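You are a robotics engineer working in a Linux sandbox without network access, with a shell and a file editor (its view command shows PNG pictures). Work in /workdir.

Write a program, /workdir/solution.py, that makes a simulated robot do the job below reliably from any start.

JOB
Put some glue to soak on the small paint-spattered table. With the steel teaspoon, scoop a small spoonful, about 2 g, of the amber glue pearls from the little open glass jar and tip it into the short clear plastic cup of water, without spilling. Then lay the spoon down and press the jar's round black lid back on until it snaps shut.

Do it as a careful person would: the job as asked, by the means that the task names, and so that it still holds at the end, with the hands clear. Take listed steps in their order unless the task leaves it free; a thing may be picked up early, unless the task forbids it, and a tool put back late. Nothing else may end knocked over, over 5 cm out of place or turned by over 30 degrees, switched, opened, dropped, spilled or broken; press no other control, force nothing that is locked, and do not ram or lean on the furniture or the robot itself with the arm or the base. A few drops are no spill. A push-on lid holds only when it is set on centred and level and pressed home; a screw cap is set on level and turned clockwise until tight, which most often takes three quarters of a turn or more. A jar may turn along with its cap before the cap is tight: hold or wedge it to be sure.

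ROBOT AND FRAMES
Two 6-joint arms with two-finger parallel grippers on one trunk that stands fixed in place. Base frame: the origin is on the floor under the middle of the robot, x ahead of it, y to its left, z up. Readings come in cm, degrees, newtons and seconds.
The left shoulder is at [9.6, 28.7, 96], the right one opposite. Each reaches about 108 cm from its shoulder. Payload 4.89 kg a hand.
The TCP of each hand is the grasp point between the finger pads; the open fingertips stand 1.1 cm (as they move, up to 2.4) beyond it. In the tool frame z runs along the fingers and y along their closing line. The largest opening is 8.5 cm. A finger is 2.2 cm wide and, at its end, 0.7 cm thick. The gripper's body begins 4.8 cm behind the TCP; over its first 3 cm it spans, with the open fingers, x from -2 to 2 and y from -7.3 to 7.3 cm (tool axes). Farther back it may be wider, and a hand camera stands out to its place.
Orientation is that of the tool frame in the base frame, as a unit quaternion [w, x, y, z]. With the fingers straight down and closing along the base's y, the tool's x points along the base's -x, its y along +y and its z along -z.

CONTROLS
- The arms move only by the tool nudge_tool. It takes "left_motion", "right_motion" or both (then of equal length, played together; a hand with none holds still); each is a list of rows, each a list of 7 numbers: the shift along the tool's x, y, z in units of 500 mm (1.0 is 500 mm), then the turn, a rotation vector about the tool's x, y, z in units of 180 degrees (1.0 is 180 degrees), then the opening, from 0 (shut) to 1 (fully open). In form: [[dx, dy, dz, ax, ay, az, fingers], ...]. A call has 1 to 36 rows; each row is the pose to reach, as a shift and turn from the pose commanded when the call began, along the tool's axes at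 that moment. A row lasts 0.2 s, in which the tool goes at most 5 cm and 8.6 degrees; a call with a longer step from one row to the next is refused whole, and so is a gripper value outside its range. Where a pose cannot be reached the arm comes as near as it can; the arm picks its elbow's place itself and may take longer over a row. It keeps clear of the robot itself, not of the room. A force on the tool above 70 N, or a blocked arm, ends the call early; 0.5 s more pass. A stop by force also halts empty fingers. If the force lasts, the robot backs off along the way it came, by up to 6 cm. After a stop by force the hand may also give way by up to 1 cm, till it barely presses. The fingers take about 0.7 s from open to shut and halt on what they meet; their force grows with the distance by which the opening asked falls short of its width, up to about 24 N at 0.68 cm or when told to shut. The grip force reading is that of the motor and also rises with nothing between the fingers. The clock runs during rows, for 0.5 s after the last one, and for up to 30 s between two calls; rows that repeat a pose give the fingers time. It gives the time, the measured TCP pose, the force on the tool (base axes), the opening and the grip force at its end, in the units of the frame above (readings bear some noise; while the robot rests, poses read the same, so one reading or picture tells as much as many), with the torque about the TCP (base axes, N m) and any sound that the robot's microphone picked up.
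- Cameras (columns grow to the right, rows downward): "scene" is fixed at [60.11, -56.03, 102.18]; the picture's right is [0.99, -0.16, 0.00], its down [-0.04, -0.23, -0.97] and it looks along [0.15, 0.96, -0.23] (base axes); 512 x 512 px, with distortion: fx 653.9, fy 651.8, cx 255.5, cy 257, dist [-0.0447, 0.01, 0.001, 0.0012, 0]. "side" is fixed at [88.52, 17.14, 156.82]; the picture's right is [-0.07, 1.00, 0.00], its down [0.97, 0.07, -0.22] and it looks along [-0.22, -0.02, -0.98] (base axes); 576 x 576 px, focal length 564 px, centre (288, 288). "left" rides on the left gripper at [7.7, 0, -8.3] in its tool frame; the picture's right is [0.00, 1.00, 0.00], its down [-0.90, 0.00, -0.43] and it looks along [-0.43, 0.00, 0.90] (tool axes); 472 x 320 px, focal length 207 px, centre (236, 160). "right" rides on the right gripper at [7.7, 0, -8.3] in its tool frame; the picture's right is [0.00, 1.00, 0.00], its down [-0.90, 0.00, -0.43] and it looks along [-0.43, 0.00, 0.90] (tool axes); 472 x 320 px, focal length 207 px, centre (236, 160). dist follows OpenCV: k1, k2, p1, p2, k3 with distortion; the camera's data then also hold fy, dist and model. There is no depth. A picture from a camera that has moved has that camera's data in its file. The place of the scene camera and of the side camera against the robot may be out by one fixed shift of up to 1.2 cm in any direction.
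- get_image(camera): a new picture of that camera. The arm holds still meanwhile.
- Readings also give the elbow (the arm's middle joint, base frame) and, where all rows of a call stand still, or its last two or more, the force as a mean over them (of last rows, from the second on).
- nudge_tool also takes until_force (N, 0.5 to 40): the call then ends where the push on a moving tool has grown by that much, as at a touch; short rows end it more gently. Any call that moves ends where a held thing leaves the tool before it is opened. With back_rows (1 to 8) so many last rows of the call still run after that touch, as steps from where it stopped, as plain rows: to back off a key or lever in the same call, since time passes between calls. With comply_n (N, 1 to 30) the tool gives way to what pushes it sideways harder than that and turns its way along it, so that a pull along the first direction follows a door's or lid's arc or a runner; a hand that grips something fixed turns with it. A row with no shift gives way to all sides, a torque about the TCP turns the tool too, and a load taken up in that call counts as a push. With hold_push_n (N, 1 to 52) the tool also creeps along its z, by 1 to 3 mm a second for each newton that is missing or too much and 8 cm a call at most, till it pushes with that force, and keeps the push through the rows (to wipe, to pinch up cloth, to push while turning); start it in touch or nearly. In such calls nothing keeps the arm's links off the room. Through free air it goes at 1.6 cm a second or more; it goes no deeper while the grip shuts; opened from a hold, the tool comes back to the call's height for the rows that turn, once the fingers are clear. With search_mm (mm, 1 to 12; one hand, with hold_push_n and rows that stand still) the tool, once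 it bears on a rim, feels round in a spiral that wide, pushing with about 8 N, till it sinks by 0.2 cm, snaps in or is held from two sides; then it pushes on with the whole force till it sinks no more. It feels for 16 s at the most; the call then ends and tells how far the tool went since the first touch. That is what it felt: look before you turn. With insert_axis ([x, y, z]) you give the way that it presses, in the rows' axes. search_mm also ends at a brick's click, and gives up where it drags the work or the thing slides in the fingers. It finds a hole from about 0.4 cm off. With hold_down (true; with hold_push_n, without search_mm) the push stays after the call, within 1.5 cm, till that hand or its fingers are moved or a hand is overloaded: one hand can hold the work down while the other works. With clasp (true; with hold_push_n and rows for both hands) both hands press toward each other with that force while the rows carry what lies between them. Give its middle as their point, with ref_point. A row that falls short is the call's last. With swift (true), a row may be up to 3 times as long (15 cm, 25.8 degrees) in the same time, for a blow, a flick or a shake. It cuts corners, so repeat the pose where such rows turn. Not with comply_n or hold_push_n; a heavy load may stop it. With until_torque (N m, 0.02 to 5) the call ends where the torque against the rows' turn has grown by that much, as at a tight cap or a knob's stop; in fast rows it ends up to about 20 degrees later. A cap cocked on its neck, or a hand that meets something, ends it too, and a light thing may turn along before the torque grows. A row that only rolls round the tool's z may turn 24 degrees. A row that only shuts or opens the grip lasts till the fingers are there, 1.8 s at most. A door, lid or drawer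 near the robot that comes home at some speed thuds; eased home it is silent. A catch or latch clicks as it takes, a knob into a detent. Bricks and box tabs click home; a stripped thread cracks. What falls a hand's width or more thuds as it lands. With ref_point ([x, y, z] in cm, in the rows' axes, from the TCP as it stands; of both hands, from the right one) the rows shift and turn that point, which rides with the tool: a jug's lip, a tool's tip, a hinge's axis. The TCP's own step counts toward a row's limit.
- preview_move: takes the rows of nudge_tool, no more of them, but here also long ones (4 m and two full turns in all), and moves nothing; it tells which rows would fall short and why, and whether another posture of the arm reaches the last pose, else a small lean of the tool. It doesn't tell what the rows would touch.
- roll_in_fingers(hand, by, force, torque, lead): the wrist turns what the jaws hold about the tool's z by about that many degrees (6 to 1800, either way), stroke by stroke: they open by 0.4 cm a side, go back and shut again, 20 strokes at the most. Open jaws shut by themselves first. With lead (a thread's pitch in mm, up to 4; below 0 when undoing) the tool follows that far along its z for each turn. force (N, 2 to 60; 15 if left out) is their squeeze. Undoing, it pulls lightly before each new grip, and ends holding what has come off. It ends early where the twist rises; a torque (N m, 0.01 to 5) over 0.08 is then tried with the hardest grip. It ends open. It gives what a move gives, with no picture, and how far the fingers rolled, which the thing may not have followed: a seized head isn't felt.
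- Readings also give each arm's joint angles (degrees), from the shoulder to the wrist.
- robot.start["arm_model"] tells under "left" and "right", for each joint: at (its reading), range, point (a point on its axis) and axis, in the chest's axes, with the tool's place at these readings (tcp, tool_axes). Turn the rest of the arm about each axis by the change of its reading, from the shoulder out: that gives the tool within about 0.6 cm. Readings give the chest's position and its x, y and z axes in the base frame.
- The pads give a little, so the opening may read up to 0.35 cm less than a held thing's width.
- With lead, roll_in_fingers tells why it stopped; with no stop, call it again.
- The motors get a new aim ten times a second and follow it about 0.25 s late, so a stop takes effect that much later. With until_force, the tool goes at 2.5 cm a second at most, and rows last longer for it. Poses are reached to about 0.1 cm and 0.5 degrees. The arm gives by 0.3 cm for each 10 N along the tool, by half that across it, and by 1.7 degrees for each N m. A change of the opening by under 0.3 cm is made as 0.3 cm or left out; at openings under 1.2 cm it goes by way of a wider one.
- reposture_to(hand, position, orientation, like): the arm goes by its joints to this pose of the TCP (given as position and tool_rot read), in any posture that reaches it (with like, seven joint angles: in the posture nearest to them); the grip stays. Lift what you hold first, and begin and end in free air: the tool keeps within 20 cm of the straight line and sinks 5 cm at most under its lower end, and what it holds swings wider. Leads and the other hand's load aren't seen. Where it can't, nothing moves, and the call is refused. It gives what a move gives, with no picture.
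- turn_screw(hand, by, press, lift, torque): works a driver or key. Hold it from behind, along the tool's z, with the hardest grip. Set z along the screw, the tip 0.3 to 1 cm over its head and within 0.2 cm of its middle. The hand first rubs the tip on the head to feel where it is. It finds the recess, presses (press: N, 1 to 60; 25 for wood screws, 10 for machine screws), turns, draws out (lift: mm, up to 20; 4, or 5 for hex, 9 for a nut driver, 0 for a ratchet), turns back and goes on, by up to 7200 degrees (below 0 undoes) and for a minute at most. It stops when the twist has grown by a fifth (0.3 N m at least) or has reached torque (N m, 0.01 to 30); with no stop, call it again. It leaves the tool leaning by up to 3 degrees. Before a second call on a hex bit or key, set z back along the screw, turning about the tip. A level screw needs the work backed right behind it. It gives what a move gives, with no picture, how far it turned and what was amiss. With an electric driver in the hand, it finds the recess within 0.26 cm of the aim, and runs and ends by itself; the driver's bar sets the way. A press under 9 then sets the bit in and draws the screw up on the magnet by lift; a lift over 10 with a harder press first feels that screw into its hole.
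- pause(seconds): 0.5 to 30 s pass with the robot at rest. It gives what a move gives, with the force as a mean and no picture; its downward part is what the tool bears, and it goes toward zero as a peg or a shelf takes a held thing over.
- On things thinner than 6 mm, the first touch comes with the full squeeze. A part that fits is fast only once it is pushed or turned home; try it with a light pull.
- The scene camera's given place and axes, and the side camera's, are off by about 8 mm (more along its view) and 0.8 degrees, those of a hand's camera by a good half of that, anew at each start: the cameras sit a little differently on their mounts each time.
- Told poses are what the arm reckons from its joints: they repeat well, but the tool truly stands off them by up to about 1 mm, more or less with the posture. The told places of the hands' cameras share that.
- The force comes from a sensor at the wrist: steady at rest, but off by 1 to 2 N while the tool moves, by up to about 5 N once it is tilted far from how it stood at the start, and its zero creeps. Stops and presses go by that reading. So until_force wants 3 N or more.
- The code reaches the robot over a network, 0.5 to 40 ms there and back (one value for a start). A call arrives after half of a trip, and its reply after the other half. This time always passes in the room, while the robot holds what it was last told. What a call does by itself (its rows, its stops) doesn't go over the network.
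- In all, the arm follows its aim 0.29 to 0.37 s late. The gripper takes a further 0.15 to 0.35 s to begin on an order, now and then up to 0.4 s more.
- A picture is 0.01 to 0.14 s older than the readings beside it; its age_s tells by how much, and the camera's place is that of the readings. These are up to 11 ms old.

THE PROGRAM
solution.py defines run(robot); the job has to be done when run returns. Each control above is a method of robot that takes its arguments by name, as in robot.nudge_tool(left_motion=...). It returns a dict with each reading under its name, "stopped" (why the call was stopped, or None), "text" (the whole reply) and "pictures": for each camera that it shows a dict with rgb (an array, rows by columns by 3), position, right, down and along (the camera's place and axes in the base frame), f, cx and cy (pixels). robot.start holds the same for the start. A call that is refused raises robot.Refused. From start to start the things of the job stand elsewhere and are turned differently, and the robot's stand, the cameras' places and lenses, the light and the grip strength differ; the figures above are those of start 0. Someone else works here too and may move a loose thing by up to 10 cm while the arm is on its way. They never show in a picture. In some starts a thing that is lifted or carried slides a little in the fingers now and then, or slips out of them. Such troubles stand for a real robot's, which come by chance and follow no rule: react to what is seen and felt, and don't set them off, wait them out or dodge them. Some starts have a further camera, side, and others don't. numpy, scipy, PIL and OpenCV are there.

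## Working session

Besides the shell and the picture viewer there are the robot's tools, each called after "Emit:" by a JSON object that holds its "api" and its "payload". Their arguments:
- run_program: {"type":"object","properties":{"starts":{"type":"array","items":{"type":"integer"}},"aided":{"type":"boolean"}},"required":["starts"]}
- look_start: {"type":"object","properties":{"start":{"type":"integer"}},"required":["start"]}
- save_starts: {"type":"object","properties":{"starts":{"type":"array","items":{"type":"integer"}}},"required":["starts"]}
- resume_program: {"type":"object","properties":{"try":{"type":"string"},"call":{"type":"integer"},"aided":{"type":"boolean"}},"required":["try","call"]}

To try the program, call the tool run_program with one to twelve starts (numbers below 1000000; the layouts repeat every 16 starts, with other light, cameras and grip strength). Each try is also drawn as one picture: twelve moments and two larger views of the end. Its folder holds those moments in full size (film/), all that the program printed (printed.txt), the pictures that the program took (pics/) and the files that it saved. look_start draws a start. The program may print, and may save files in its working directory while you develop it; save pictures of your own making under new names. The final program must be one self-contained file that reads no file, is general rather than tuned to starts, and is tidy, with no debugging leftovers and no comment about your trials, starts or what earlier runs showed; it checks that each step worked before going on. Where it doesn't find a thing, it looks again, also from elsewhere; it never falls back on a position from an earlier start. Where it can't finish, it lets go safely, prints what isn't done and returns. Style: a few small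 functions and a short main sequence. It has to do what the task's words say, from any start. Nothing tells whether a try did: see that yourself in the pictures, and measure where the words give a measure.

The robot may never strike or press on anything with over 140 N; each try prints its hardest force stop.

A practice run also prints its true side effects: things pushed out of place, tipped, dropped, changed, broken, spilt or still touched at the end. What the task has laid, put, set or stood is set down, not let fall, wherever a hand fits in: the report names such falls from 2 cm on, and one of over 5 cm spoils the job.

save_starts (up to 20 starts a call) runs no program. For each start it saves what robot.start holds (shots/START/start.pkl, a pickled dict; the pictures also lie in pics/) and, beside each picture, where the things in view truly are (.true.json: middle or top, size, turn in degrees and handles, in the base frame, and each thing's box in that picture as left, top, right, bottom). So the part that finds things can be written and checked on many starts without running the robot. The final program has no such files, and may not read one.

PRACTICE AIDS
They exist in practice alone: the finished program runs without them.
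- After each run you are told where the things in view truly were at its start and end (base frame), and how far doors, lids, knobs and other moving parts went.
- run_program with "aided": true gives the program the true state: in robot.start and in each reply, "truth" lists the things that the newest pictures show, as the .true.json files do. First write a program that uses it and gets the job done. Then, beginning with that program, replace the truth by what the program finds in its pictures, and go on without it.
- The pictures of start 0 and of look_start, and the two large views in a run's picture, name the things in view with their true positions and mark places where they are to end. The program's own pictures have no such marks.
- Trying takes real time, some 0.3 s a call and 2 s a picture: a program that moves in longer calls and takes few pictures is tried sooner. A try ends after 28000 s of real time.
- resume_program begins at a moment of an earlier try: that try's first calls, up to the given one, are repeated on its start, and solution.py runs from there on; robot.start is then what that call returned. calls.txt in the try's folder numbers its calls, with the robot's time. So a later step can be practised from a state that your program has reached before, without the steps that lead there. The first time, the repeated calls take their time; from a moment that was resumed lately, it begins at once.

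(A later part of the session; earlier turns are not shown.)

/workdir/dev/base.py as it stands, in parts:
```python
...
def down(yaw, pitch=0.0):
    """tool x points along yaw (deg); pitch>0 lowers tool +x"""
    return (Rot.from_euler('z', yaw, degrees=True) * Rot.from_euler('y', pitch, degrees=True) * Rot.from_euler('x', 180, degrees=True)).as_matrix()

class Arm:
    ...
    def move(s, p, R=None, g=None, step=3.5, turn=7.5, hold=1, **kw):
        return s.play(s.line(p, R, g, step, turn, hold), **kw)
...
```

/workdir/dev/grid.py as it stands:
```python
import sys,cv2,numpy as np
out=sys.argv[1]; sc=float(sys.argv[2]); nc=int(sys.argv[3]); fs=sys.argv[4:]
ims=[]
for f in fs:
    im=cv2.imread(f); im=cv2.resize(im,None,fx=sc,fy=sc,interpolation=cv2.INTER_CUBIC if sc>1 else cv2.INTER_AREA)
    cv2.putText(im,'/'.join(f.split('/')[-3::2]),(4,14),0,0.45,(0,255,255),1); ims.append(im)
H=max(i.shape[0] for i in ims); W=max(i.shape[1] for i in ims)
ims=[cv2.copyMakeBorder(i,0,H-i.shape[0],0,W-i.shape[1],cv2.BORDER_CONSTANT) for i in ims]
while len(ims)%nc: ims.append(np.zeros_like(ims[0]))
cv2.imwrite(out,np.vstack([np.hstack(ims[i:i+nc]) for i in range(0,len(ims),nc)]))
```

View /workdir/v.png

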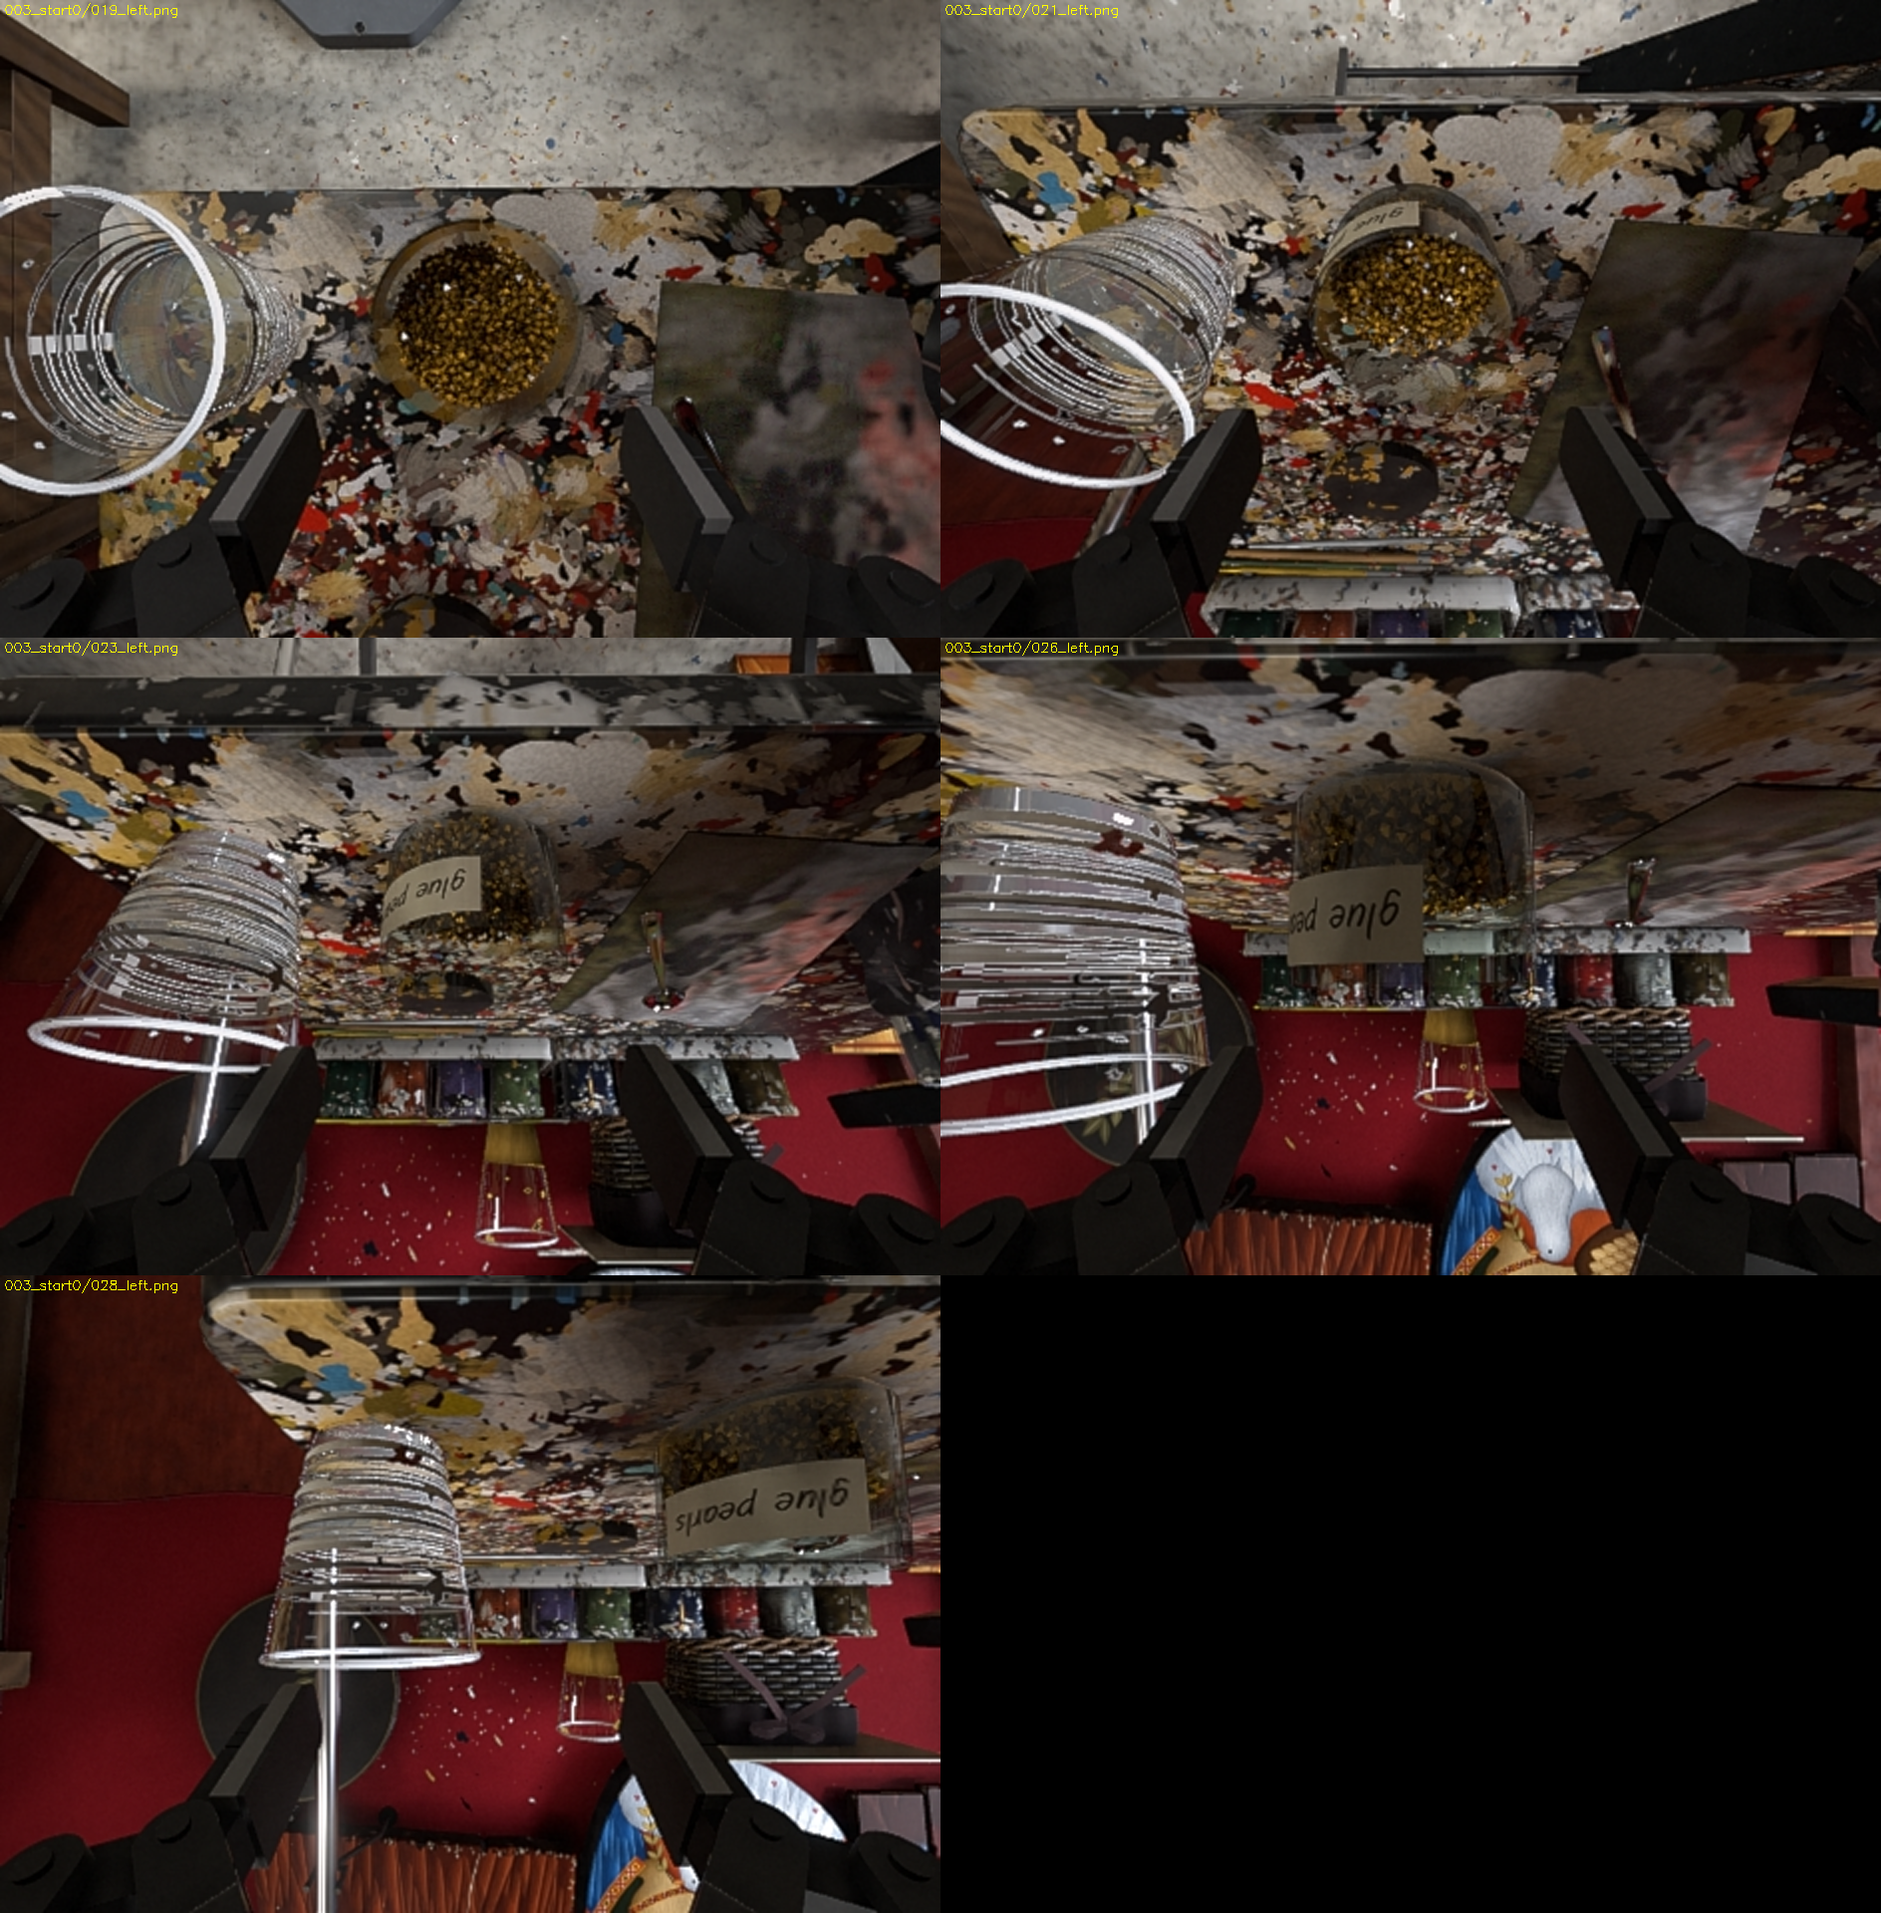

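View /workdir/v2.png

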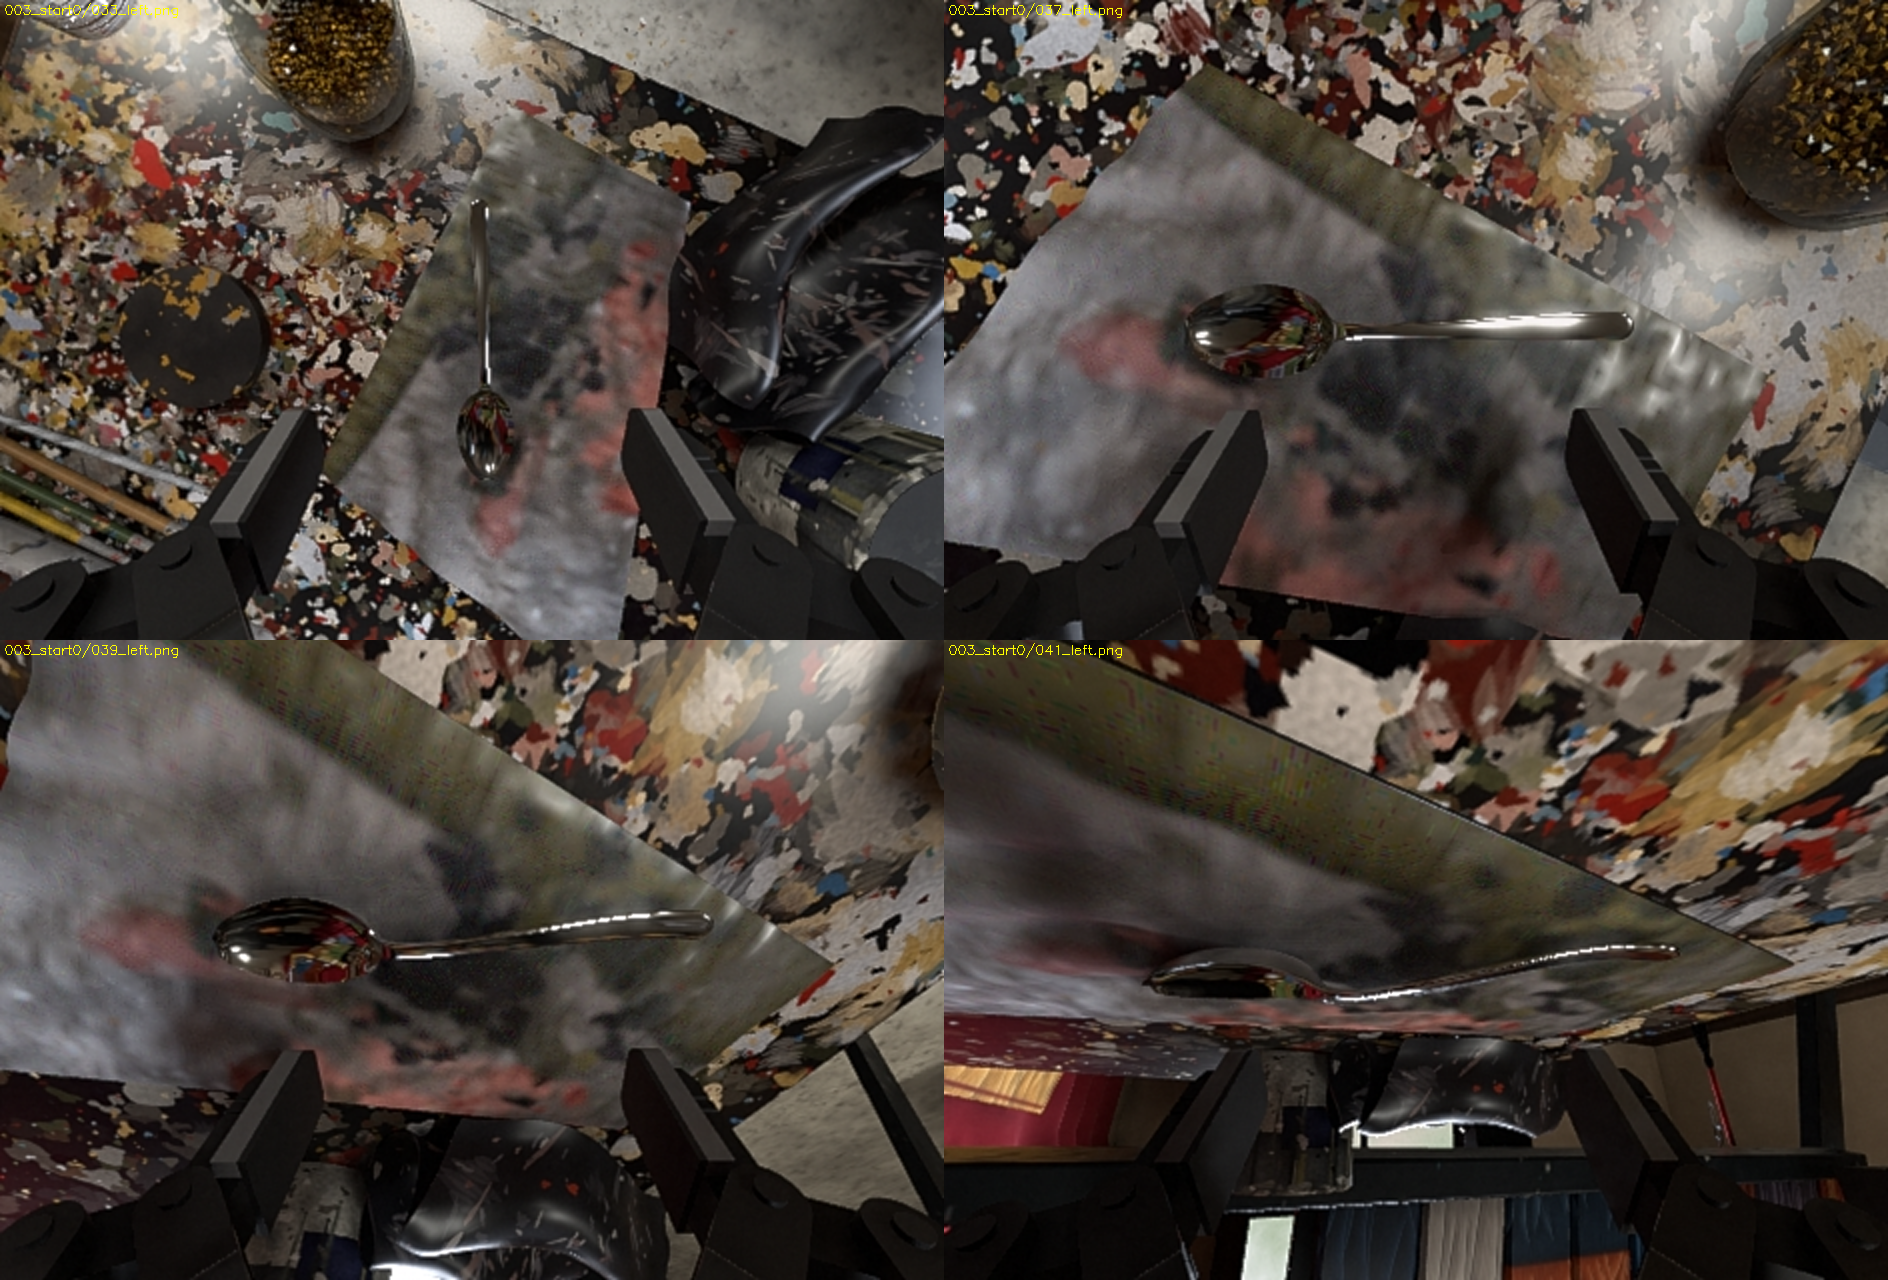

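```bash
cd /workdir; cat > dev/cal0.py <<'E'
import pickle,numpy as np,cv2,itertools,time
from scipy.optimize import least_squares
from scipy.spatial.transform import Rotation as Rot
shots=pickle.load(open('runs/003_start0/shots.pkl','rb'))
def cam(p,x):
    A=np.array([p['right'],p['down'],p['along']]).T
    return p['position']+A@x[:3], A@Rot.from_rotvec(x[3:6]).as_matrix()
def toplane(p,x,uv,z):
    o,A=cam(p,x); f=p['f']*(1+(x[7] if len(x)>7 else 0))
    d=np.c_[(uv-[p['cx']-.5,p['cy']-.5])/f,np.ones(len(uv))]@A.T
    return o+d*((z-o[2])/d[:,2])[:,None]
def calib(pics,nf=7):
    sift=cv2.SIFT_create(contrastThreshold=0.02,enable_precise_upscale=True)
    F=[]
    for p in pics:
        k,d=sift.detectAndCompute(cv2.cvtColor(p['rgb'],cv2.COLOR_RGB2GRAY),None)
        F.append((np.array([q.pt for q in k]),d))
    M=[]
    x=np.r_[np.zeros(6),66,0][:nf]
    for i,j in itertools.combinations(range(len(pics)),2):
        m=[a for a,b in cv2.BFMatcher().knnMatch(F[i][1],F[j][1],k=2) if a.distance<.75*b.distance]
        if len(m)<10: continue
        u=F[i][0][[a.queryIdx for a in m]]; v=F[j][0][[a.trainIdx for a in m]]
        e=np.linalg.norm(toplane(pics[i],x,u,66)-toplane(pics[j],x,v,66),axis=1)
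        M.append((i,j,u[e<3],v[e<3]))
    def res(x): return np.concatenate([(toplane(pics[i],x,u,x[6])-toplane(pics[j],x,v,x[6]))[:,:2].ravel() for i,j,u,v in M])
    for s in (.5,.1,.04):
        r=least_squares(res,x,loss='cauchy',f_scale=s,x_scale=[1,1,1,.03,.03,.03,1,.03][:nf]); x=r.x
    e=res(x); print(len(e)//2,np.median(abs(e)),np.round(x[:3],3),np.round(np.degrees(x[3:6]),2),x[6:])
    return x
if __name__=='__main__':
    P=[s[1] for s in shots]
    for s in shots:
        p=s[1]; A=np.array([p['right'],p['down'],p['along']]).T
        print(s[0],np.round(s[3].T@(p['position']-s[2]),2),np.round((s[3].T@A)[:,2],4),p['age_s'])
    t=time.time()
    calib(P[:6]);print(time.time()-t); calib(P[:6],8); calib(P[:3]); calib(P[3:6]); calib(P[6:9]+P[11:14]); x=calib(P); calib(P,8)
    np.save('dev/x0.npy',x)
E
python3 dev/cal0.py
```

```text
cal180 [ 7.62 -0.01 -8.39] [-0.4302  0.001   0.9027] 0.033
cal120 [ 7.67  0.02 -8.38] [-0.4299  0.002   0.9029] 0.025
cal60 [ 7.75  0.1  -8.36] [-4.291e-01  3.000e-04  9.032e-01] 0.027
cal180 [ 7.65 -0.03 -8.38] [-0.4304  0.002   0.9027] 0.039
cal240 [ 7.67 -0.06 -8.37] [-4.307e-01  2.000e-04  9.025e-01] 0.031
cal300 [ 7.74 -0.06 -8.35] [-4.296e-01 -7.000e-04  9.030e-01] 0.033
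jartop [ 7.65 -0.   -8.38] [-4.302e-01  5.000e-04  9.028e-01] 0.05
jar2 [ 7.59 -0.03 -8.35] [-4.307e-01  8.000e-04  9.025e-01] 0.029
jar3 [ 7.61 -0.02 -8.31] [-4.306e-01  2.000e-04  9.025e-01] 0.032
jar4 [ 7.56 -0.03 -8.29] [-4.292e-01 -6.000e-04  9.032e-01] 0.034
cup4 [ 7.56 -0.03 -8.27] [-0.4303  0.0012  0.9026] 0.037
sptop [ 7.63 -0.04 -8.39] [-0.4304  0.0015  0.9026] 0.024
sptop2 [ 7.76 -0.06 -8.35] [-0.4314 -0.0013  0.9022] 0.052
sp3 [ 7.76 -0.08 -8.37] [-4.326e-01 -1.000e-04  9.016e-01] 0.054
sp4 [ 7.7  -0.07 -8.36] [-4.329e-01  8.000e-04  9.014e-01] 0.023
10698 0.023877146518772818 [ 0.04  -0.216  0.375] [ 0.42  0.04 -0.58] [66.70607924]
3.1964869499206543
10698 0.023829058890619592 [ 0.041 -0.203  0.452] [ 0.45  0.04 -0.58] [ 6.67035835e+01 -2.68522764e-03]
1946 0.02081235335832332 [-0.092  0.248 -2.405] [  0.39   2.28 -12.55] [72.73570132]
2199 0.02033584085058493 [ 9.000e-03  1.220e+01 -6.423e+01] [  0.5    6.05 -33.32] [137.6111336]
1050 0.015641789097914582 [ 0.03  -0.214  0.185] [ 0.39 -0.18  0.34] [66.01683428]
16824 0.02666333900807416 [ 0.056 -0.206  0.218] [ 0.41 -0.14  0.35] [66.03969288]
16824 0.026364788983862297 [ 0.056 -0.206  0.177] [ 0.42 -0.15  0.36] [6.60357134e+01 2.79567547e-03]
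```

```bash
cd /workdir; cat > dev/meas.py <<'E'
import sys; sys.path.insert(0,'dev')
from cal0 import *
x=np.load('dev/x0.npy'); S={s[0]:s[1] for s in shots}
def proj(p,X):
    o,A=cam(p,x); q=(X-o)@A
    return q[...,:2]/q[...,2:]*p['f']+[p['cx']-.5,p['cy']-.5]
def rect(p,o,u,v,a,b,res=80):
    A,B=np.meshgrid(np.arange(a[0],a[1],1/res),np.arange(b[1],b[0],-1/res))
    uv=proj(p,np.array(o)+A[...,None]*u+B[...,None]*v).astype(np.float32)
    im=cv2.remap(p['rgb'],uv[...,0],uv[...,1],cv2.INTER_CUBIC)[...,::-1].copy()
    im=(255*(im/255)**.7).astype(np.uint8)
    for k in range(int(np.ceil(a[0])),int(a[1])+1):
        c=int((k-a[0])*res); im[:,c:c+1]=im[:,c:c+1]//2+np.array([0,127,0],np.uint8); cv2.putText(im,str(k),(c+2,12),0,.4,(0,255,255))
    for k in range(int(np.ceil(b[0])),int(b[1])+1):
        c=int((b[1]-k)*res); im[c:c+1]=im[c:c+1]//2+np.array([0,127,0],np.uint8); cv2.putText(im,str(k),(2,c-2),0,.4,(0,255,255))
    return im
if __name__=='__main__':
    u=np.array([np.cos(np.radians(25)),np.sin(np.radians(25)),0]); w=np.cross([0,0,1],u); z=np.array([0,0,1.])
    ims=[rect(S['sptop2'],[87.2,32.5,67.3],u,w,(-8,8),(-2,2)),rect(S['sptop'],[87.2,32.5,67.3],u,w,(-8,8),(-2,2)),rect(S['sp4'],[87.2,32.5,0],u,z,(-8,8),(65.5,69)),rect(S['sp3'],[87.2,32.5,0],u,z,(-8,8),(65,70))]
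    cv2.imwrite('v.png',np.vstack(ims))
    ims=[rect(S['jar4'],[77.7,21,0],np.array([0,1,0]),z,(-4.5,4.5),(64,73),70),rect(S['jartop'],[77.7,21,71],np.array([0,1,0]),np.array([1,0,0]),(-4.5,4.5),(-4.5,4.5),70),rect(S['jar3'],[77.7,21,71],np.array([0,1,0]),np.array([1,0,0]),(-4.5,4.5),(-4.5,4.5),70)]
    cv2.imwrite('v2.png',np.hstack(ims))
E
python3 dev/meas.py
```

```text
(no output)
```

View /workdir/v.png

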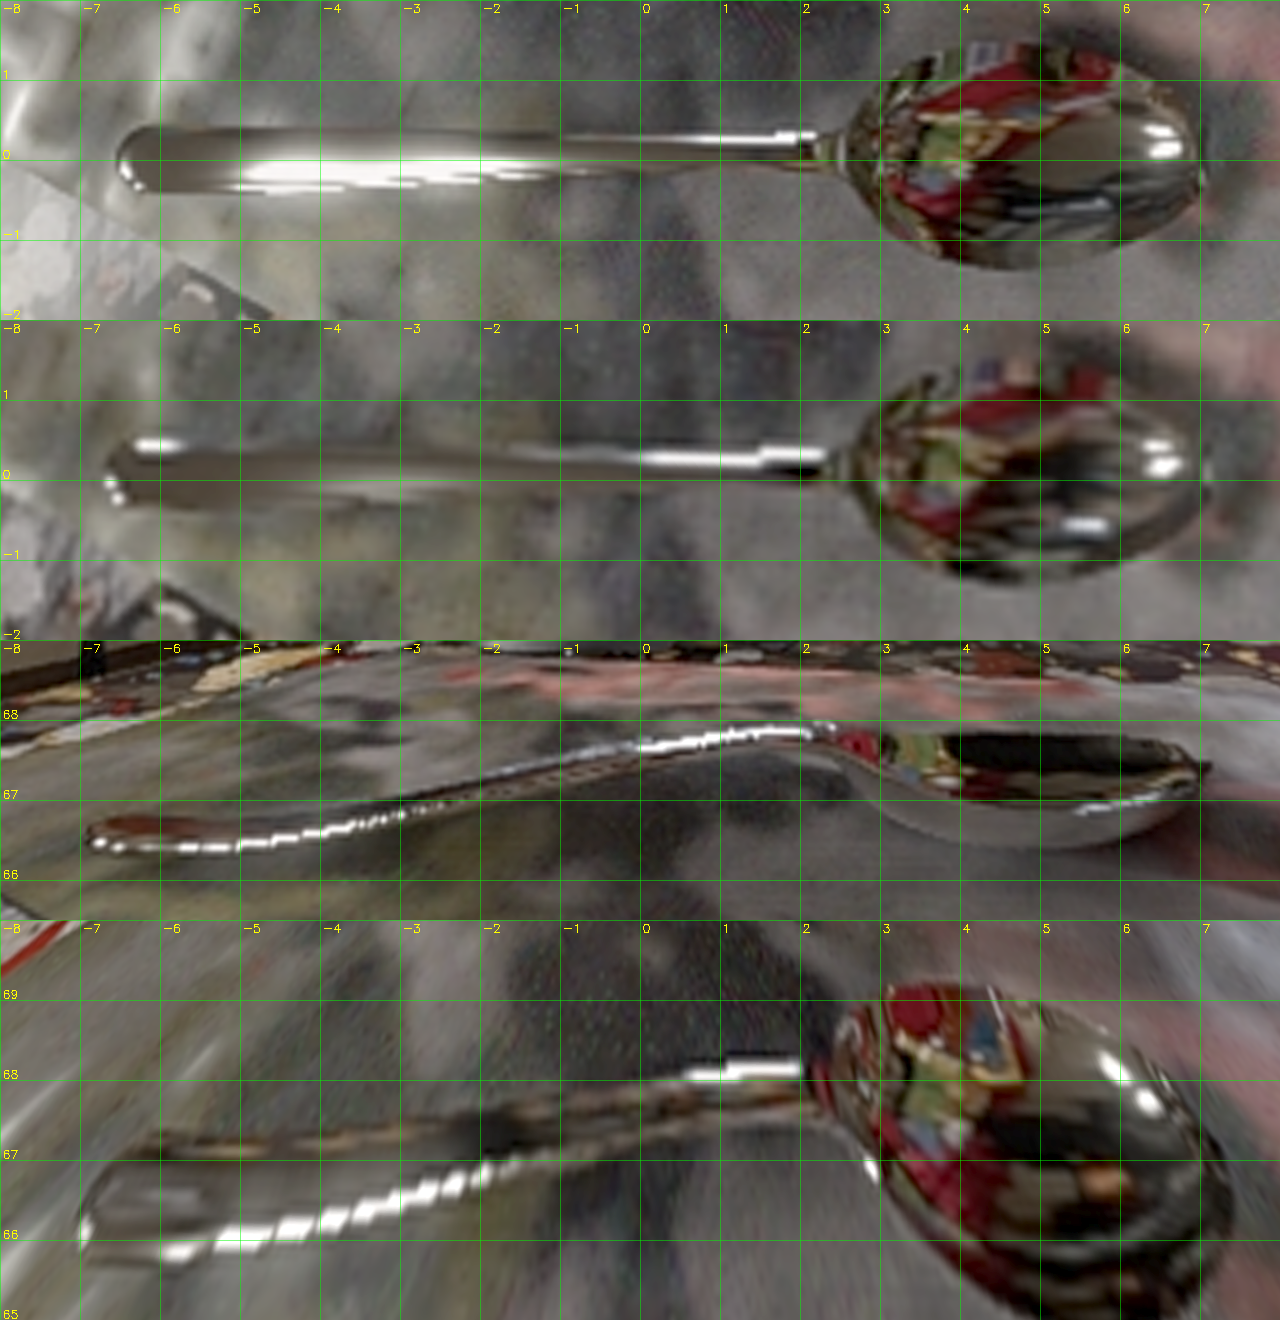

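View /workdir/v2.png

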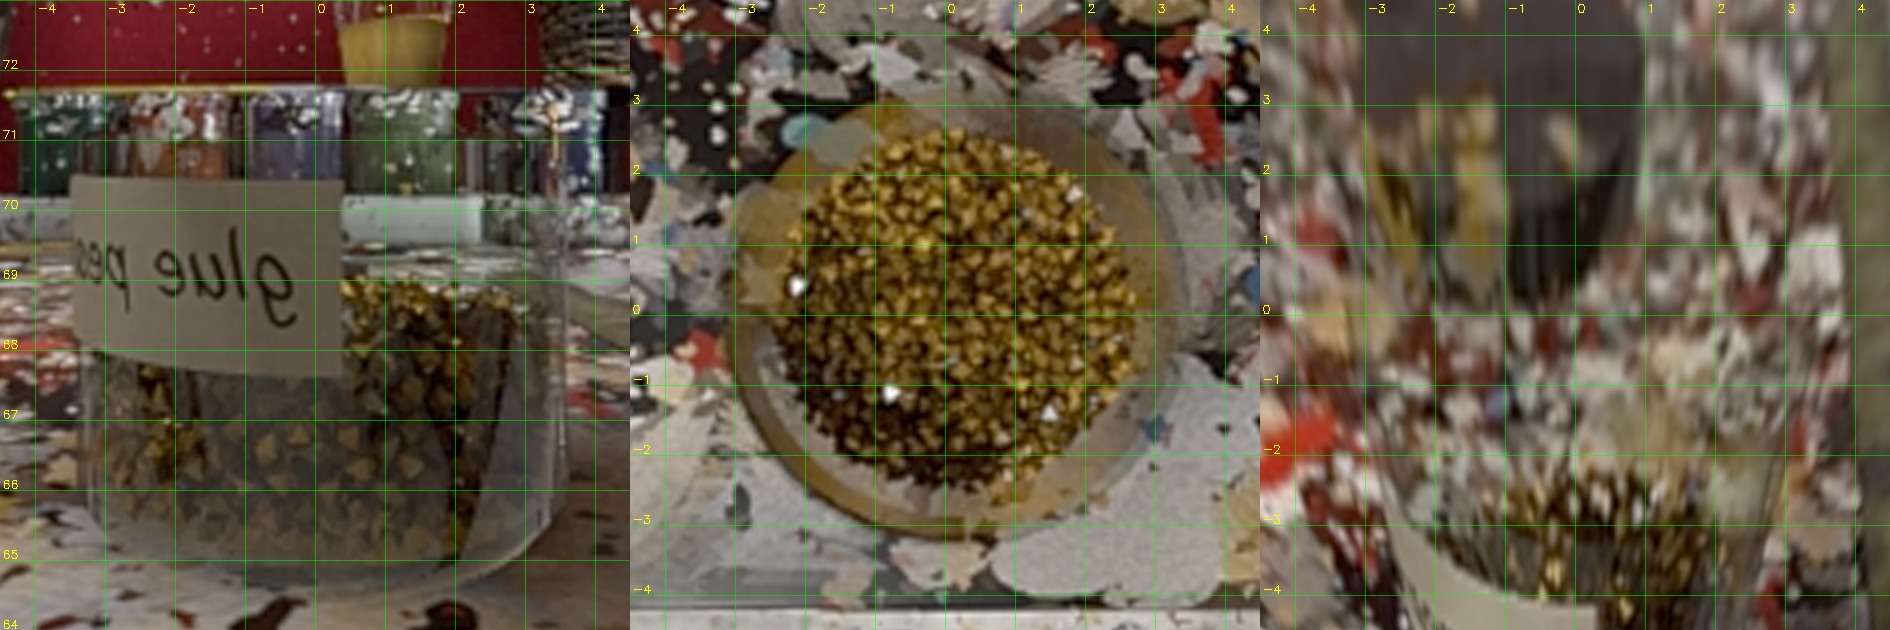

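```bash
cd /workdir; cat > dev/exp1.py <<'E'

def run(robot):
    a = Arm(robot, 'left')
    T = {t['name']: t for t in robot.start['truth']}
    shots = []
    def shot(name, cam='left'):
        r = robot.get_image(camera=cam)
        print(name, a.p, a.r['stopped'], a.width, a.force, a.r['left_joint angles'])
        for t in r['truth']:
            if t['name'] in ('teaspoon', 'glue pearls jar', 'plastic water cup'): 
                print('    ', {k: v for k, v in t.items() if k not in ('box', 'size')}); T[t['name']] = t
        shots.append((name, r['pictures'][cam], a.p, a.R))
    sp = np.array(T['teaspoon']['centre']); yaw = T['teaspoon']['yaw']
    u = np.array([np.cos(np.radians(yaw)), np.sin(np.radians(yaw)), 0])
    g = sp - 3 * u
    a.move([75, 33, 90], down(90), 0.3)
    a.move([g[0], g[1], 88], down(yaw))
    a.move([g[0], g[1], 70.5], down(yaw)); shot('pre')
    r = a.move([g[0], g[1], 67.5], down(yaw), step=0.2, until_force=4); shot('touch'); print(r['text'])
    a.move(a.p + [0, 0, 0.15]); 
    a.move(a.p, g=0, hold=5); shot('grip')
    z0 = a.p[2]
    a.move([g[0], g[1], 85], down(yaw), step=2); shot('lift')
    tip = np.array([10.0, 0, z0 - 67.42])
    j = np.array(T['glue pearls jar']['centre']); c = np.array(T['plastic water cup']['centre'])
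    Y = 180; d = np.array([-1.0, 0, 0])
    def pose(o, s, z, th):
        R = down(Y, th)
        return np.array([o[0], o[1], z]) + s * d - R @ tip, R
    a.move(a.p, down(100))
    a.move(*pose(j, 1, 80, 0)); shot('over')
    a.move(*pose(j, 0.5, 72, 55)); shot('over55')
    a.move(*pose(j, 0.5, 69, 55), step=.4); shot('surf')
    a.move(*pose(j, 1.2, 67.3, 50), step=.3, turn=2); shot('in')
    a.move(*pose(j, 2.4, 67.5, 36), step=.3, turn=2); shot('flat')
    a.move(*pose(j, 2.4, 68.5, 27), step=.3, turn=2); shot('up1')
    a.move(*pose(j, 2.4, 70, 15), step=.3, turn=2); shot('up2')
    a.move(*pose(j, 2.4, 73, 0), step=.3, turn=2); shot('up3')
    a.move(*pose(j, 2.4, 77, 0), step=.5, turn=2)
    a.move(*pose(c, 1, 77, 0), step=.5, turn=2); shot('cup')
    for th in (20, 35, 50, 65, 80):
        a.move(*pose(c, 0.5, 74.5 if th < 30 else 73, th), step=.5, turn=3); shot('tip%d' % th)
    a.move(*pose(c, 1, 80, 40))
    a.move(*pose(c, 1, 80, 0)); shot('end'); shot('end', 'side')
    pickle.dump(shots, open('shots.pkl', 'wb'))
E
cat dev/base.py dev/exp1.py > solution.py
```

```text
(no output)
```

Emit:
{"api": "run_program", "payload": {"starts": [0], "aided": true}}

```text
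start 0: the program ran to its end; ended at 62 s after 45 calls; force stops 0; side effects: spoon is still touched; picture: runs/004_start0/film.png
truly, at the start (base frame, cm): teaspoon middle [87.2, 32.5, 67.1], turned 25.0 degrees; glue pearls jar middle [77.7, 21.0, 68.5], turned -48.0 degrees; plastic water cup middle [78.0, 11.0, 69.9], turned -90.0 degrees; square-headed lily slat middle [60.6, 65.9, 98.2], turned 0.0 degrees; coppered lily slat middle [52.5, 65.9, 97.9], turned 0.0 degrees; pale lily slat middle [69.1, 65.9, 98.1], turned 0.0 degrees; water lily slat middle [44.5, 65.9, 97.9], turned 0.0 degrees; paint rag middle [78.3, 45.6, 67.9], its own corners [[70.0, 44.1, 65.7], [83.7, 41.1, 66.4], [86.0, 46.0, 66.4], [73.0, 49.4, 66.1]], 36% lying open; grape slat middle [77.9, 65.9, 98.0], turned 0.0 degrees; laurel slat middle [36.8, 65.8, 97.6], turned 0.0 degrees; rinsing mug middle [86.0, 52.4, 69.6], turned 135.0 degrees; plastic palette middle [89.3, 37.0, 66.2], turned -90.0 degrees; silvered olive slat middle [29.0, 65.8, 97.5], turned 0.0 degrees
truly, at the end (base frame, cm): teaspoon middle [84.0, 10.9, 79.6], turned 180.0 degrees; glue pearls jar middle [77.7, 21.0, 68.5], turned -48.0 degrees; plastic water cup middle [78.0, 11.0, 69.9], turned -90.0 degrees; glue pearls lid middle [93.0, 19.0, 66.6], turned -90.0 degrees; fine brush middle [100.9, 17.7, 66.2], turned 94.0 degrees; fine brush middle [102.8, 15.4, 66.4], turned 87.0 degrees; fine brush middle [104.3, 14.9, 66.3], turned 87.0 degrees; fine brush middle [105.5, 13.2, 66.3], turned 87.0 degrees; red ochre pot lid middle [109.6, 13.7, 73.6], turned -89.0 degrees; dark green pot lid middle [109.6, 7.8, 73.6], turned -92.0 degrees; fine brush middle [110.6, 13.4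, 74.2], turned 95.0 degrees; red ochre paint pot middle [109.6, 13.7, 70.6], turned -89.0 degrees; violet pot lid middle [109.6, 19.7, 73.6], turned -91.0 degrees; dark green paint pot middle [109.6, 7.8, 70.6], turned -92.0 degrees; fine brush middle [111.4, 17.2, 74.2], turned 95.0 degrees; violet paint pot middle [109.6, 19.7, 70.6], turned -91.0 degrees
top_z': [66.0, 71.0]}
     {'name': 'plastic water cup', 'centre': [78.0, 11.0, 69.9], 'yaw': -90.0, 'tilt': 0, 'foot_top_z': [66.0, 73.8]}
tip50 [82.77 11.03 81.43] None 0.85 [-1.9  0.1  2. ] [16.3, 54.2, 0.0, 89.0, 192.1, 102.4, 10.4]
     {'name': 'teaspoon', 'centre': [82.2, 10.9, 78.0], 'yaw': 179.0, 'tilt': 50, 'foot_top_z': [72.2, 83.8], 'handles': [[83.5, 10.9, 79.5]]}
     {'name': 'glue pearls jar', 'centre': [77.7, 21.0, 68.5], 'yaw': -48.0, 'tilt': 0, 'foot_top_z': [66.0, 71.0]}
     {'name': 'plastic water cup', 'centre': [78.0, 11.0, 69.9], 'yaw': -90.0, 'tilt': 0, 'foot_top_z': [66.0, 73.8]}
tip65 [80.46 11.02 82.72] None 0.85 [-1.5  0.3  2.2] [17.8, 58.2, 0.0, 92.9, 214.9, 105.9, 7.8]
     {'name': 'teaspoon', 'centre': [80.8, 10.9, 79.3], 'yaw': 180.0, 'tilt': 65, 'foot_top_z': [72.7, 85.9], 'handles': [[81.7, 10.9, 81.0]]}
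     {'name': 'glue pearls jar', 'centre': [77.7, 21.0, 68.5], 'yaw': -48.0, 'tilt': 0, 'foot_top_z': [66.0, 71.0]}
     {'name': 'plastic water cup', 'centre': [78.0, 11.0, 69.9], 'yaw': -90.0, 'tilt': 0, 'foot_top_z': [66.0, 73.8]}
tip80 [77.86 10.94 83.09] None 0.85 [-1.9  0.2  2.6] [19.3, 65.6, 0.0, 91.8, 236.9, 109.1, 3.5]
     {'name': 'teaspoon', 'centre': [79.1, 10.8, 79.8], 'yaw': 180.0, 'tilt': 80, 'foot_top_z': [72.8, 86.8], 'handles': [[79.5, 10.8, 81.7]]}
     {'name': 'glue pearls jar', 'centre': [77.7, 21.0, 68.5], 'yaw': -48.0, 'tilt': 0, 'foot_top_z': [66.0, 71.0]}
     {'name': 'plastic water cup', 'centre': [78.0, 11.0, 69.9], 'yaw': -90.0, 'tilt': 0, 'foot_top_z': [66.0, 73.8]}
end [86.99 11.03 81.37] None 0.85 [-0.1  0.4 -0.4] [12.1, 62.7, 0.0, 41.8, 104.5, 90.0, 11.9]
     {'name': 'teaspoon', 'centre': [84.0, 10.9, 79.6], 'yaw': 180.0, 'tilt': 0, 'foot_top_z': [78.9, 80.4], 'handles': [[85.9, 10.9, 79.6]]}
     {'name': 'glue pearls jar', 'centre': [77.7, 21.0, 68.5], 'yaw': -48.0, 'tilt': 0, 'foot_top_z': [66.0, 71.0]}
     {'name': 'plastic water cup', 'centre': [78.0, 11.0, 69.9], 'yaw': -90.0, 'tilt': 0, 'foot_top_z': [66.0, 73.8]}
end [86.99 11.03 81.37] None 0.85 [-0.1  0.4 -0.4] [12.1, 62.7, 0.0, 41.8, 104.5, 90.0, 11.9]
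     {'name': 'teaspoon', 'centre': [84.0, 10.9, 79.6], 'yaw': 180.0, 'tilt': 0, 'foot_top_z': [78.9, 80.4], 'handles': [[85.9, 10.9, 79.6]]}
     {'name': 'glue pearls jar', 'centre': [77.7, 21.0, 68.5], 'yaw': -48.0, 'tilt': 0, 'foot_top_z': [66.0, 71.0]}
     {'name': 'plastic water cup', 'centre': [78.0, 11.0, 69.9], 'yaw': -90.0, 'tilt': 0, 'foot_top_z': [66.0, 73.8]}
```

```bash
cd /workdir; grep -v "glue pearls jar'\|water cup'" runs/004_start0/printed.txt | cut -c1-200 | head -70; python3 dev/grid.py v.png 1 4 $(ls runs/004_start0/pics/*left.png | tail -n +2)
```

```text
pre [84.4  31.21 70.44] None 2.52 [-0.3  0.   0. ] [-1.9, 59.0, 0.0, 67.3, 126.3, 90.0, -156.8]
     {'name': 'teaspoon', 'centre': [87.2, 32.5, 67.1], 'yaw': 25.0, 'tilt': 1, 'foot_top_z': [66.3, 67.9], 'handles': [[85.4, 31.7, 67.0]]}
touch [84.44 31.18 68.7 ] stopped in row 12 (left hand): the force on the tool changed by as much as was asked; the commanded pose now lies on the row's line, as far along as the tool got 2.52 [0.7 0.
     {'name': 'teaspoon', 'centre': [87.2, 32.5, 67.1], 'yaw': 25.0, 'tilt': 1, 'foot_top_z': [66.3, 67.8], 'handles': [[85.5, 31.7, 67.0]]}
time: 11.0
left_position: [84.44, 31.18, 68.7]
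left_tool_rot: [0.0, 0.976, 0.217, 0.0]
left_contact_force: [0.7, 0.0, 0.9]
left_wrist_torque: [0.02, 0.04, 0.01]
left_width: 2.52
left_grasp_force: 0.0
left_joint angles: [-1.9, 60.6, 0.0, 67.1, 127.7, 90.0, -156.8]
left_elbow: [43.0, 42.51, 116.89]
right_position: [63.3, -13.17, 93.9]
right_tool_rot: [0.0, 0.0, 1.0, 0.0]
right_contact_force: [-0.1, -0.1, 0.0]
right_wrist_torque: [0.0, -0.02, 0.01]
right_width: 8.53
right_grasp_force: 0.0
right_joint angles: [14.6, 24.0, 0.0, 91.3, 115.3, 89.9, 14.7]
right_elbow: [22.51, -36.99, 134.8]
left joints allow a turn about the tool's z of: [10.0, -330.0]
chest position: [-0.02, -0.01, 96.0]
chest axes: [[1.0, 0.0, 0.0], [0.0, 1.0, 0.0], [0.0, 0.0, 1.0]]
stopped in row 12 (left hand): the force on the tool changed by as much as was asked; the commanded pose now lies on the row's line, as far along as the tool got
grip [84.45 31.19 68.81] None 0.85 [0.  0.  0.1] [-1.9, 60.5, 0.0, 67.1, 127.6, 90.0, -156.7]
     {'name': 'teaspoon', 'centre': [87.2, 32.4, 67.1], 'yaw': 25.0, 'tilt': 1, 'foot_top_z': [66.3, 67.9], 'handles': [[85.5, 31.6, 67.0]]}
lift [84.52 31.25 85.02] None 0.85 [-0.2  0.  -0.7] [-1.9, 48.6, 0.0, 63.7, 112.2, 90.0, -156.8]
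     {'name': 'teaspoon', 'centre': [87.3, 32.5, 83.3], 'yaw': 25.0, 'tilt': 0, 'foot_top_z': [82.5, 84.1], 'handles': [[85.6, 31.7, 83.3]]}
over [86.71 21.03 81.4 ] None 0.85 [ 0.2  0.1 -0.1] [5.4, 57.0, 0.0, 53.1, 109.8, 90.2, 5.4]
     {'name': 'teaspoon', 'centre': [83.7, 20.9, 79.7], 'yaw': -180.0, 'tilt': 1, 'foot_top_z': [78.9, 80.5], 'handles': [[85.7, 20.9, 79.6]]}
over55 [81.79 20.99 80.97] None 0.85 [-2.   0.3  1.7] [7.5, 53.4, 0.0, 98.7, 206.9, 95.8, 4.4]
     {'name': 'teaspoon', 'centre': [81.5, 20.9, 77.5], 'yaw': -180.0, 'tilt': 55, 'foot_top_z': [71.4, 83.6], 'handles': [[82.7, 20.9, 79.1]]}
surf [81.81 20.98 77.96] None 0.85 [-1.3  0.3  2.1] [7.8, 57.2, 0.0, 97.4, 209.4, 96.7, 4.5]
     {'name': 'teaspoon', 'centre': [81.5, 20.9, 74.5], 'yaw': 180.0, 'tilt': 55, 'foot_top_z': [68.4, 80.6], 'handles': [[82.7, 20.9, 76.1]]}
in [81.89 21.   75.92] None 0.85 [-1.4  0.2  2.5] [7.4, 57.2, 0.0, 96.5, 203.4, 95.5, 4.9]
     {'name': 'teaspoon', 'centre': [81.3, 20.9, 72.5], 'yaw': -180.0, 'tilt': 50, 'foot_top_z': [66.7, 78.3], 'handles': [[82.6, 20.9, 74.0]]}
flat [82.56 21.05 74.47] None 0.85 [-0.6  0.3  1.3] [6.8, 54.3, 0.0, 92.0, 182.1, 94.0, 5.6]
     {'name': 'teaspoon', 'centre': [81.2, 20.9, 71.3], 'yaw': 180.0, 'tilt': 36, 'foot_top_z': [66.7, 76.0], 'handles': [[82.8, 20.9, 72.4]]}
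up1 [83.57 21.01 74.29] None 0.85 [-0.9  0.2  0.2] [6.4, 53.6, 0.0, 86.2, 166.8, 92.9, 5.5]
     {'name': 'teaspoon', 'centre': [81.7, 20.9, 71.4], 'yaw': 180.0, 'tilt': 27, 'foot_top_z': [67.6, 75.2], 'handles': [[83.4, 20.9, 72.2]]}
up2 [84.6  20.93 73.96] None 0.85 [-0.7  0.3  0. ] [6.0, 55.0, 0.0, 75.7, 145.5, 91.5, 5.5]
     {'name': 'teaspoon', 'centre': [82.1, 20.8, 71.5], 'yaw': 180.0, 'tilt': 15, 'foot_top_z': [69.1, 73.9], 'handles': [[84.0, 20.8, 72.0]]}
up3 [85.32 21.06 74.33] None 0.85 [-0.4  0.8 -0.2] [5.4, 59.5, 0.0, 59.6, 119.2, 89.9, 5.5]
     {'name': 'teaspoon', 'centre': [82.3, 20.9, 72.6], 'yaw': 180.0, 'tilt': 0, 'foot_top_z': [71.9, 73.3], 'handles': [[84.2, 20.9, 72.6]]}
cup [86.97 11.07 78.4 ] None 0.85 [ 0.   0.5 -0.4] [12.0, 64.1, 0.0, 43.7, 107.9, 89.9, 12.1]
     {'name': 'teaspoon', 'centre': [83.9, 10.9, 76.6], 'yaw': 180.0, 'tilt': 0, 'foot_top_z': [75.9, 77.4], 'handles': [[85.9, 10.9, 76.6]]}
tip20 [86.44 10.99 79.21] None 0.85 [-0.4  0.  -0.1] [13.4, 55.7, 0.0, 67.1, 142.0, 94.5, 12.5]
     {'name': 'teaspoon', 'centre': [84.2, 10.9, 76.6], 'yaw': 180.0, 'tilt': 19, 'foot_top_z': [73.6, 79.6], 'handles': [[86.0, 10.9, 77.2]]}
tip35 [84.93 10.95 79.95] None 0.85 [-0.8 -0.2  0.8] [14.9, 53.6, 0.0, 80.1, 167.9, 98.7, 12.5]
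     {'name': 'teaspoon', 'centre': [83.5, 10.8, 76.8], 'yaw': -180.0, 'tilt': 35, 'foot_top_z': [72.2, 81.4], 'handles': [[85.1, 10.8, 77.9]]}
tip50 [82.77 11.03 81.43] None 0.85 [-1.9  0.1  2. ] [16.3, 54.2, 0.0, 89.0, 192.1, 102.4, 10.4]
     {'name': 'teaspoon', 'centre': [82.2, 10.9, 78.0], 'yaw': 179.0, 'tilt': 50, 'foot_top_z': [72.2, 83.8], 'handles': [[83.5, 10.9, 79.5]]}
tip65 [80.46 11.02 82.72] None 0.85 [-1.5  0.3  2.2] [17.8, 58.2, 0.0, 92.9, 214.9, 105.9, 7.8]
     {'name': 'teaspoon', 'centre': [80.8, 10.9, 79.3], 'yaw': 180.0, 'tilt': 65, 'foot_top_z': [72.7, 85.9], 'handles': [[81.7, 10.9, 81.0]]}
tip80 [77.86 10.94 83.09] None 0.85 [-1.9  0.2  2.6] [19.3, 65.6, 0.0, 91.8, 236.9, 109.1, 3.5]
     {'name': 'teaspoon', 'centre': [79.1, 10.8, 79.8], 'yaw': 180.0, 'tilt': 80, 'foot_top_z': [72.8, 86.8], 'handles': [[79.5, 10.8, 81.7]]}
end [86.99 11.03 81.37] None 0.85 [-0.1  0.4 -0.4] [12.1, 62.7, 0.0, 41.8, 104.5, 90.0, 11.9]
     {'name': 'teaspoon', 'centre': [84.0, 10.9, 79.6], 'yaw': 180.0, 'tilt': 0, 'foot_top_z': [78.9, 80.4], 'handles': [[85.9, 10.9, 79.6]]}
end [86.99 11.03 81.37] None 0.85 [-0.1  0.4 -0.4] [12.1, 62.7, 0.0, 41.8, 104.5, 90.0, 11.9]
     {'name': 'teaspoon', 'centre': [84.0, 10.9, 79.6], 'yaw': 180.0, 'tilt': 0, 'foot_top_z': [78.9, 80.4], 'handles': [[85.9, 10.9, 79.6]]}
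```

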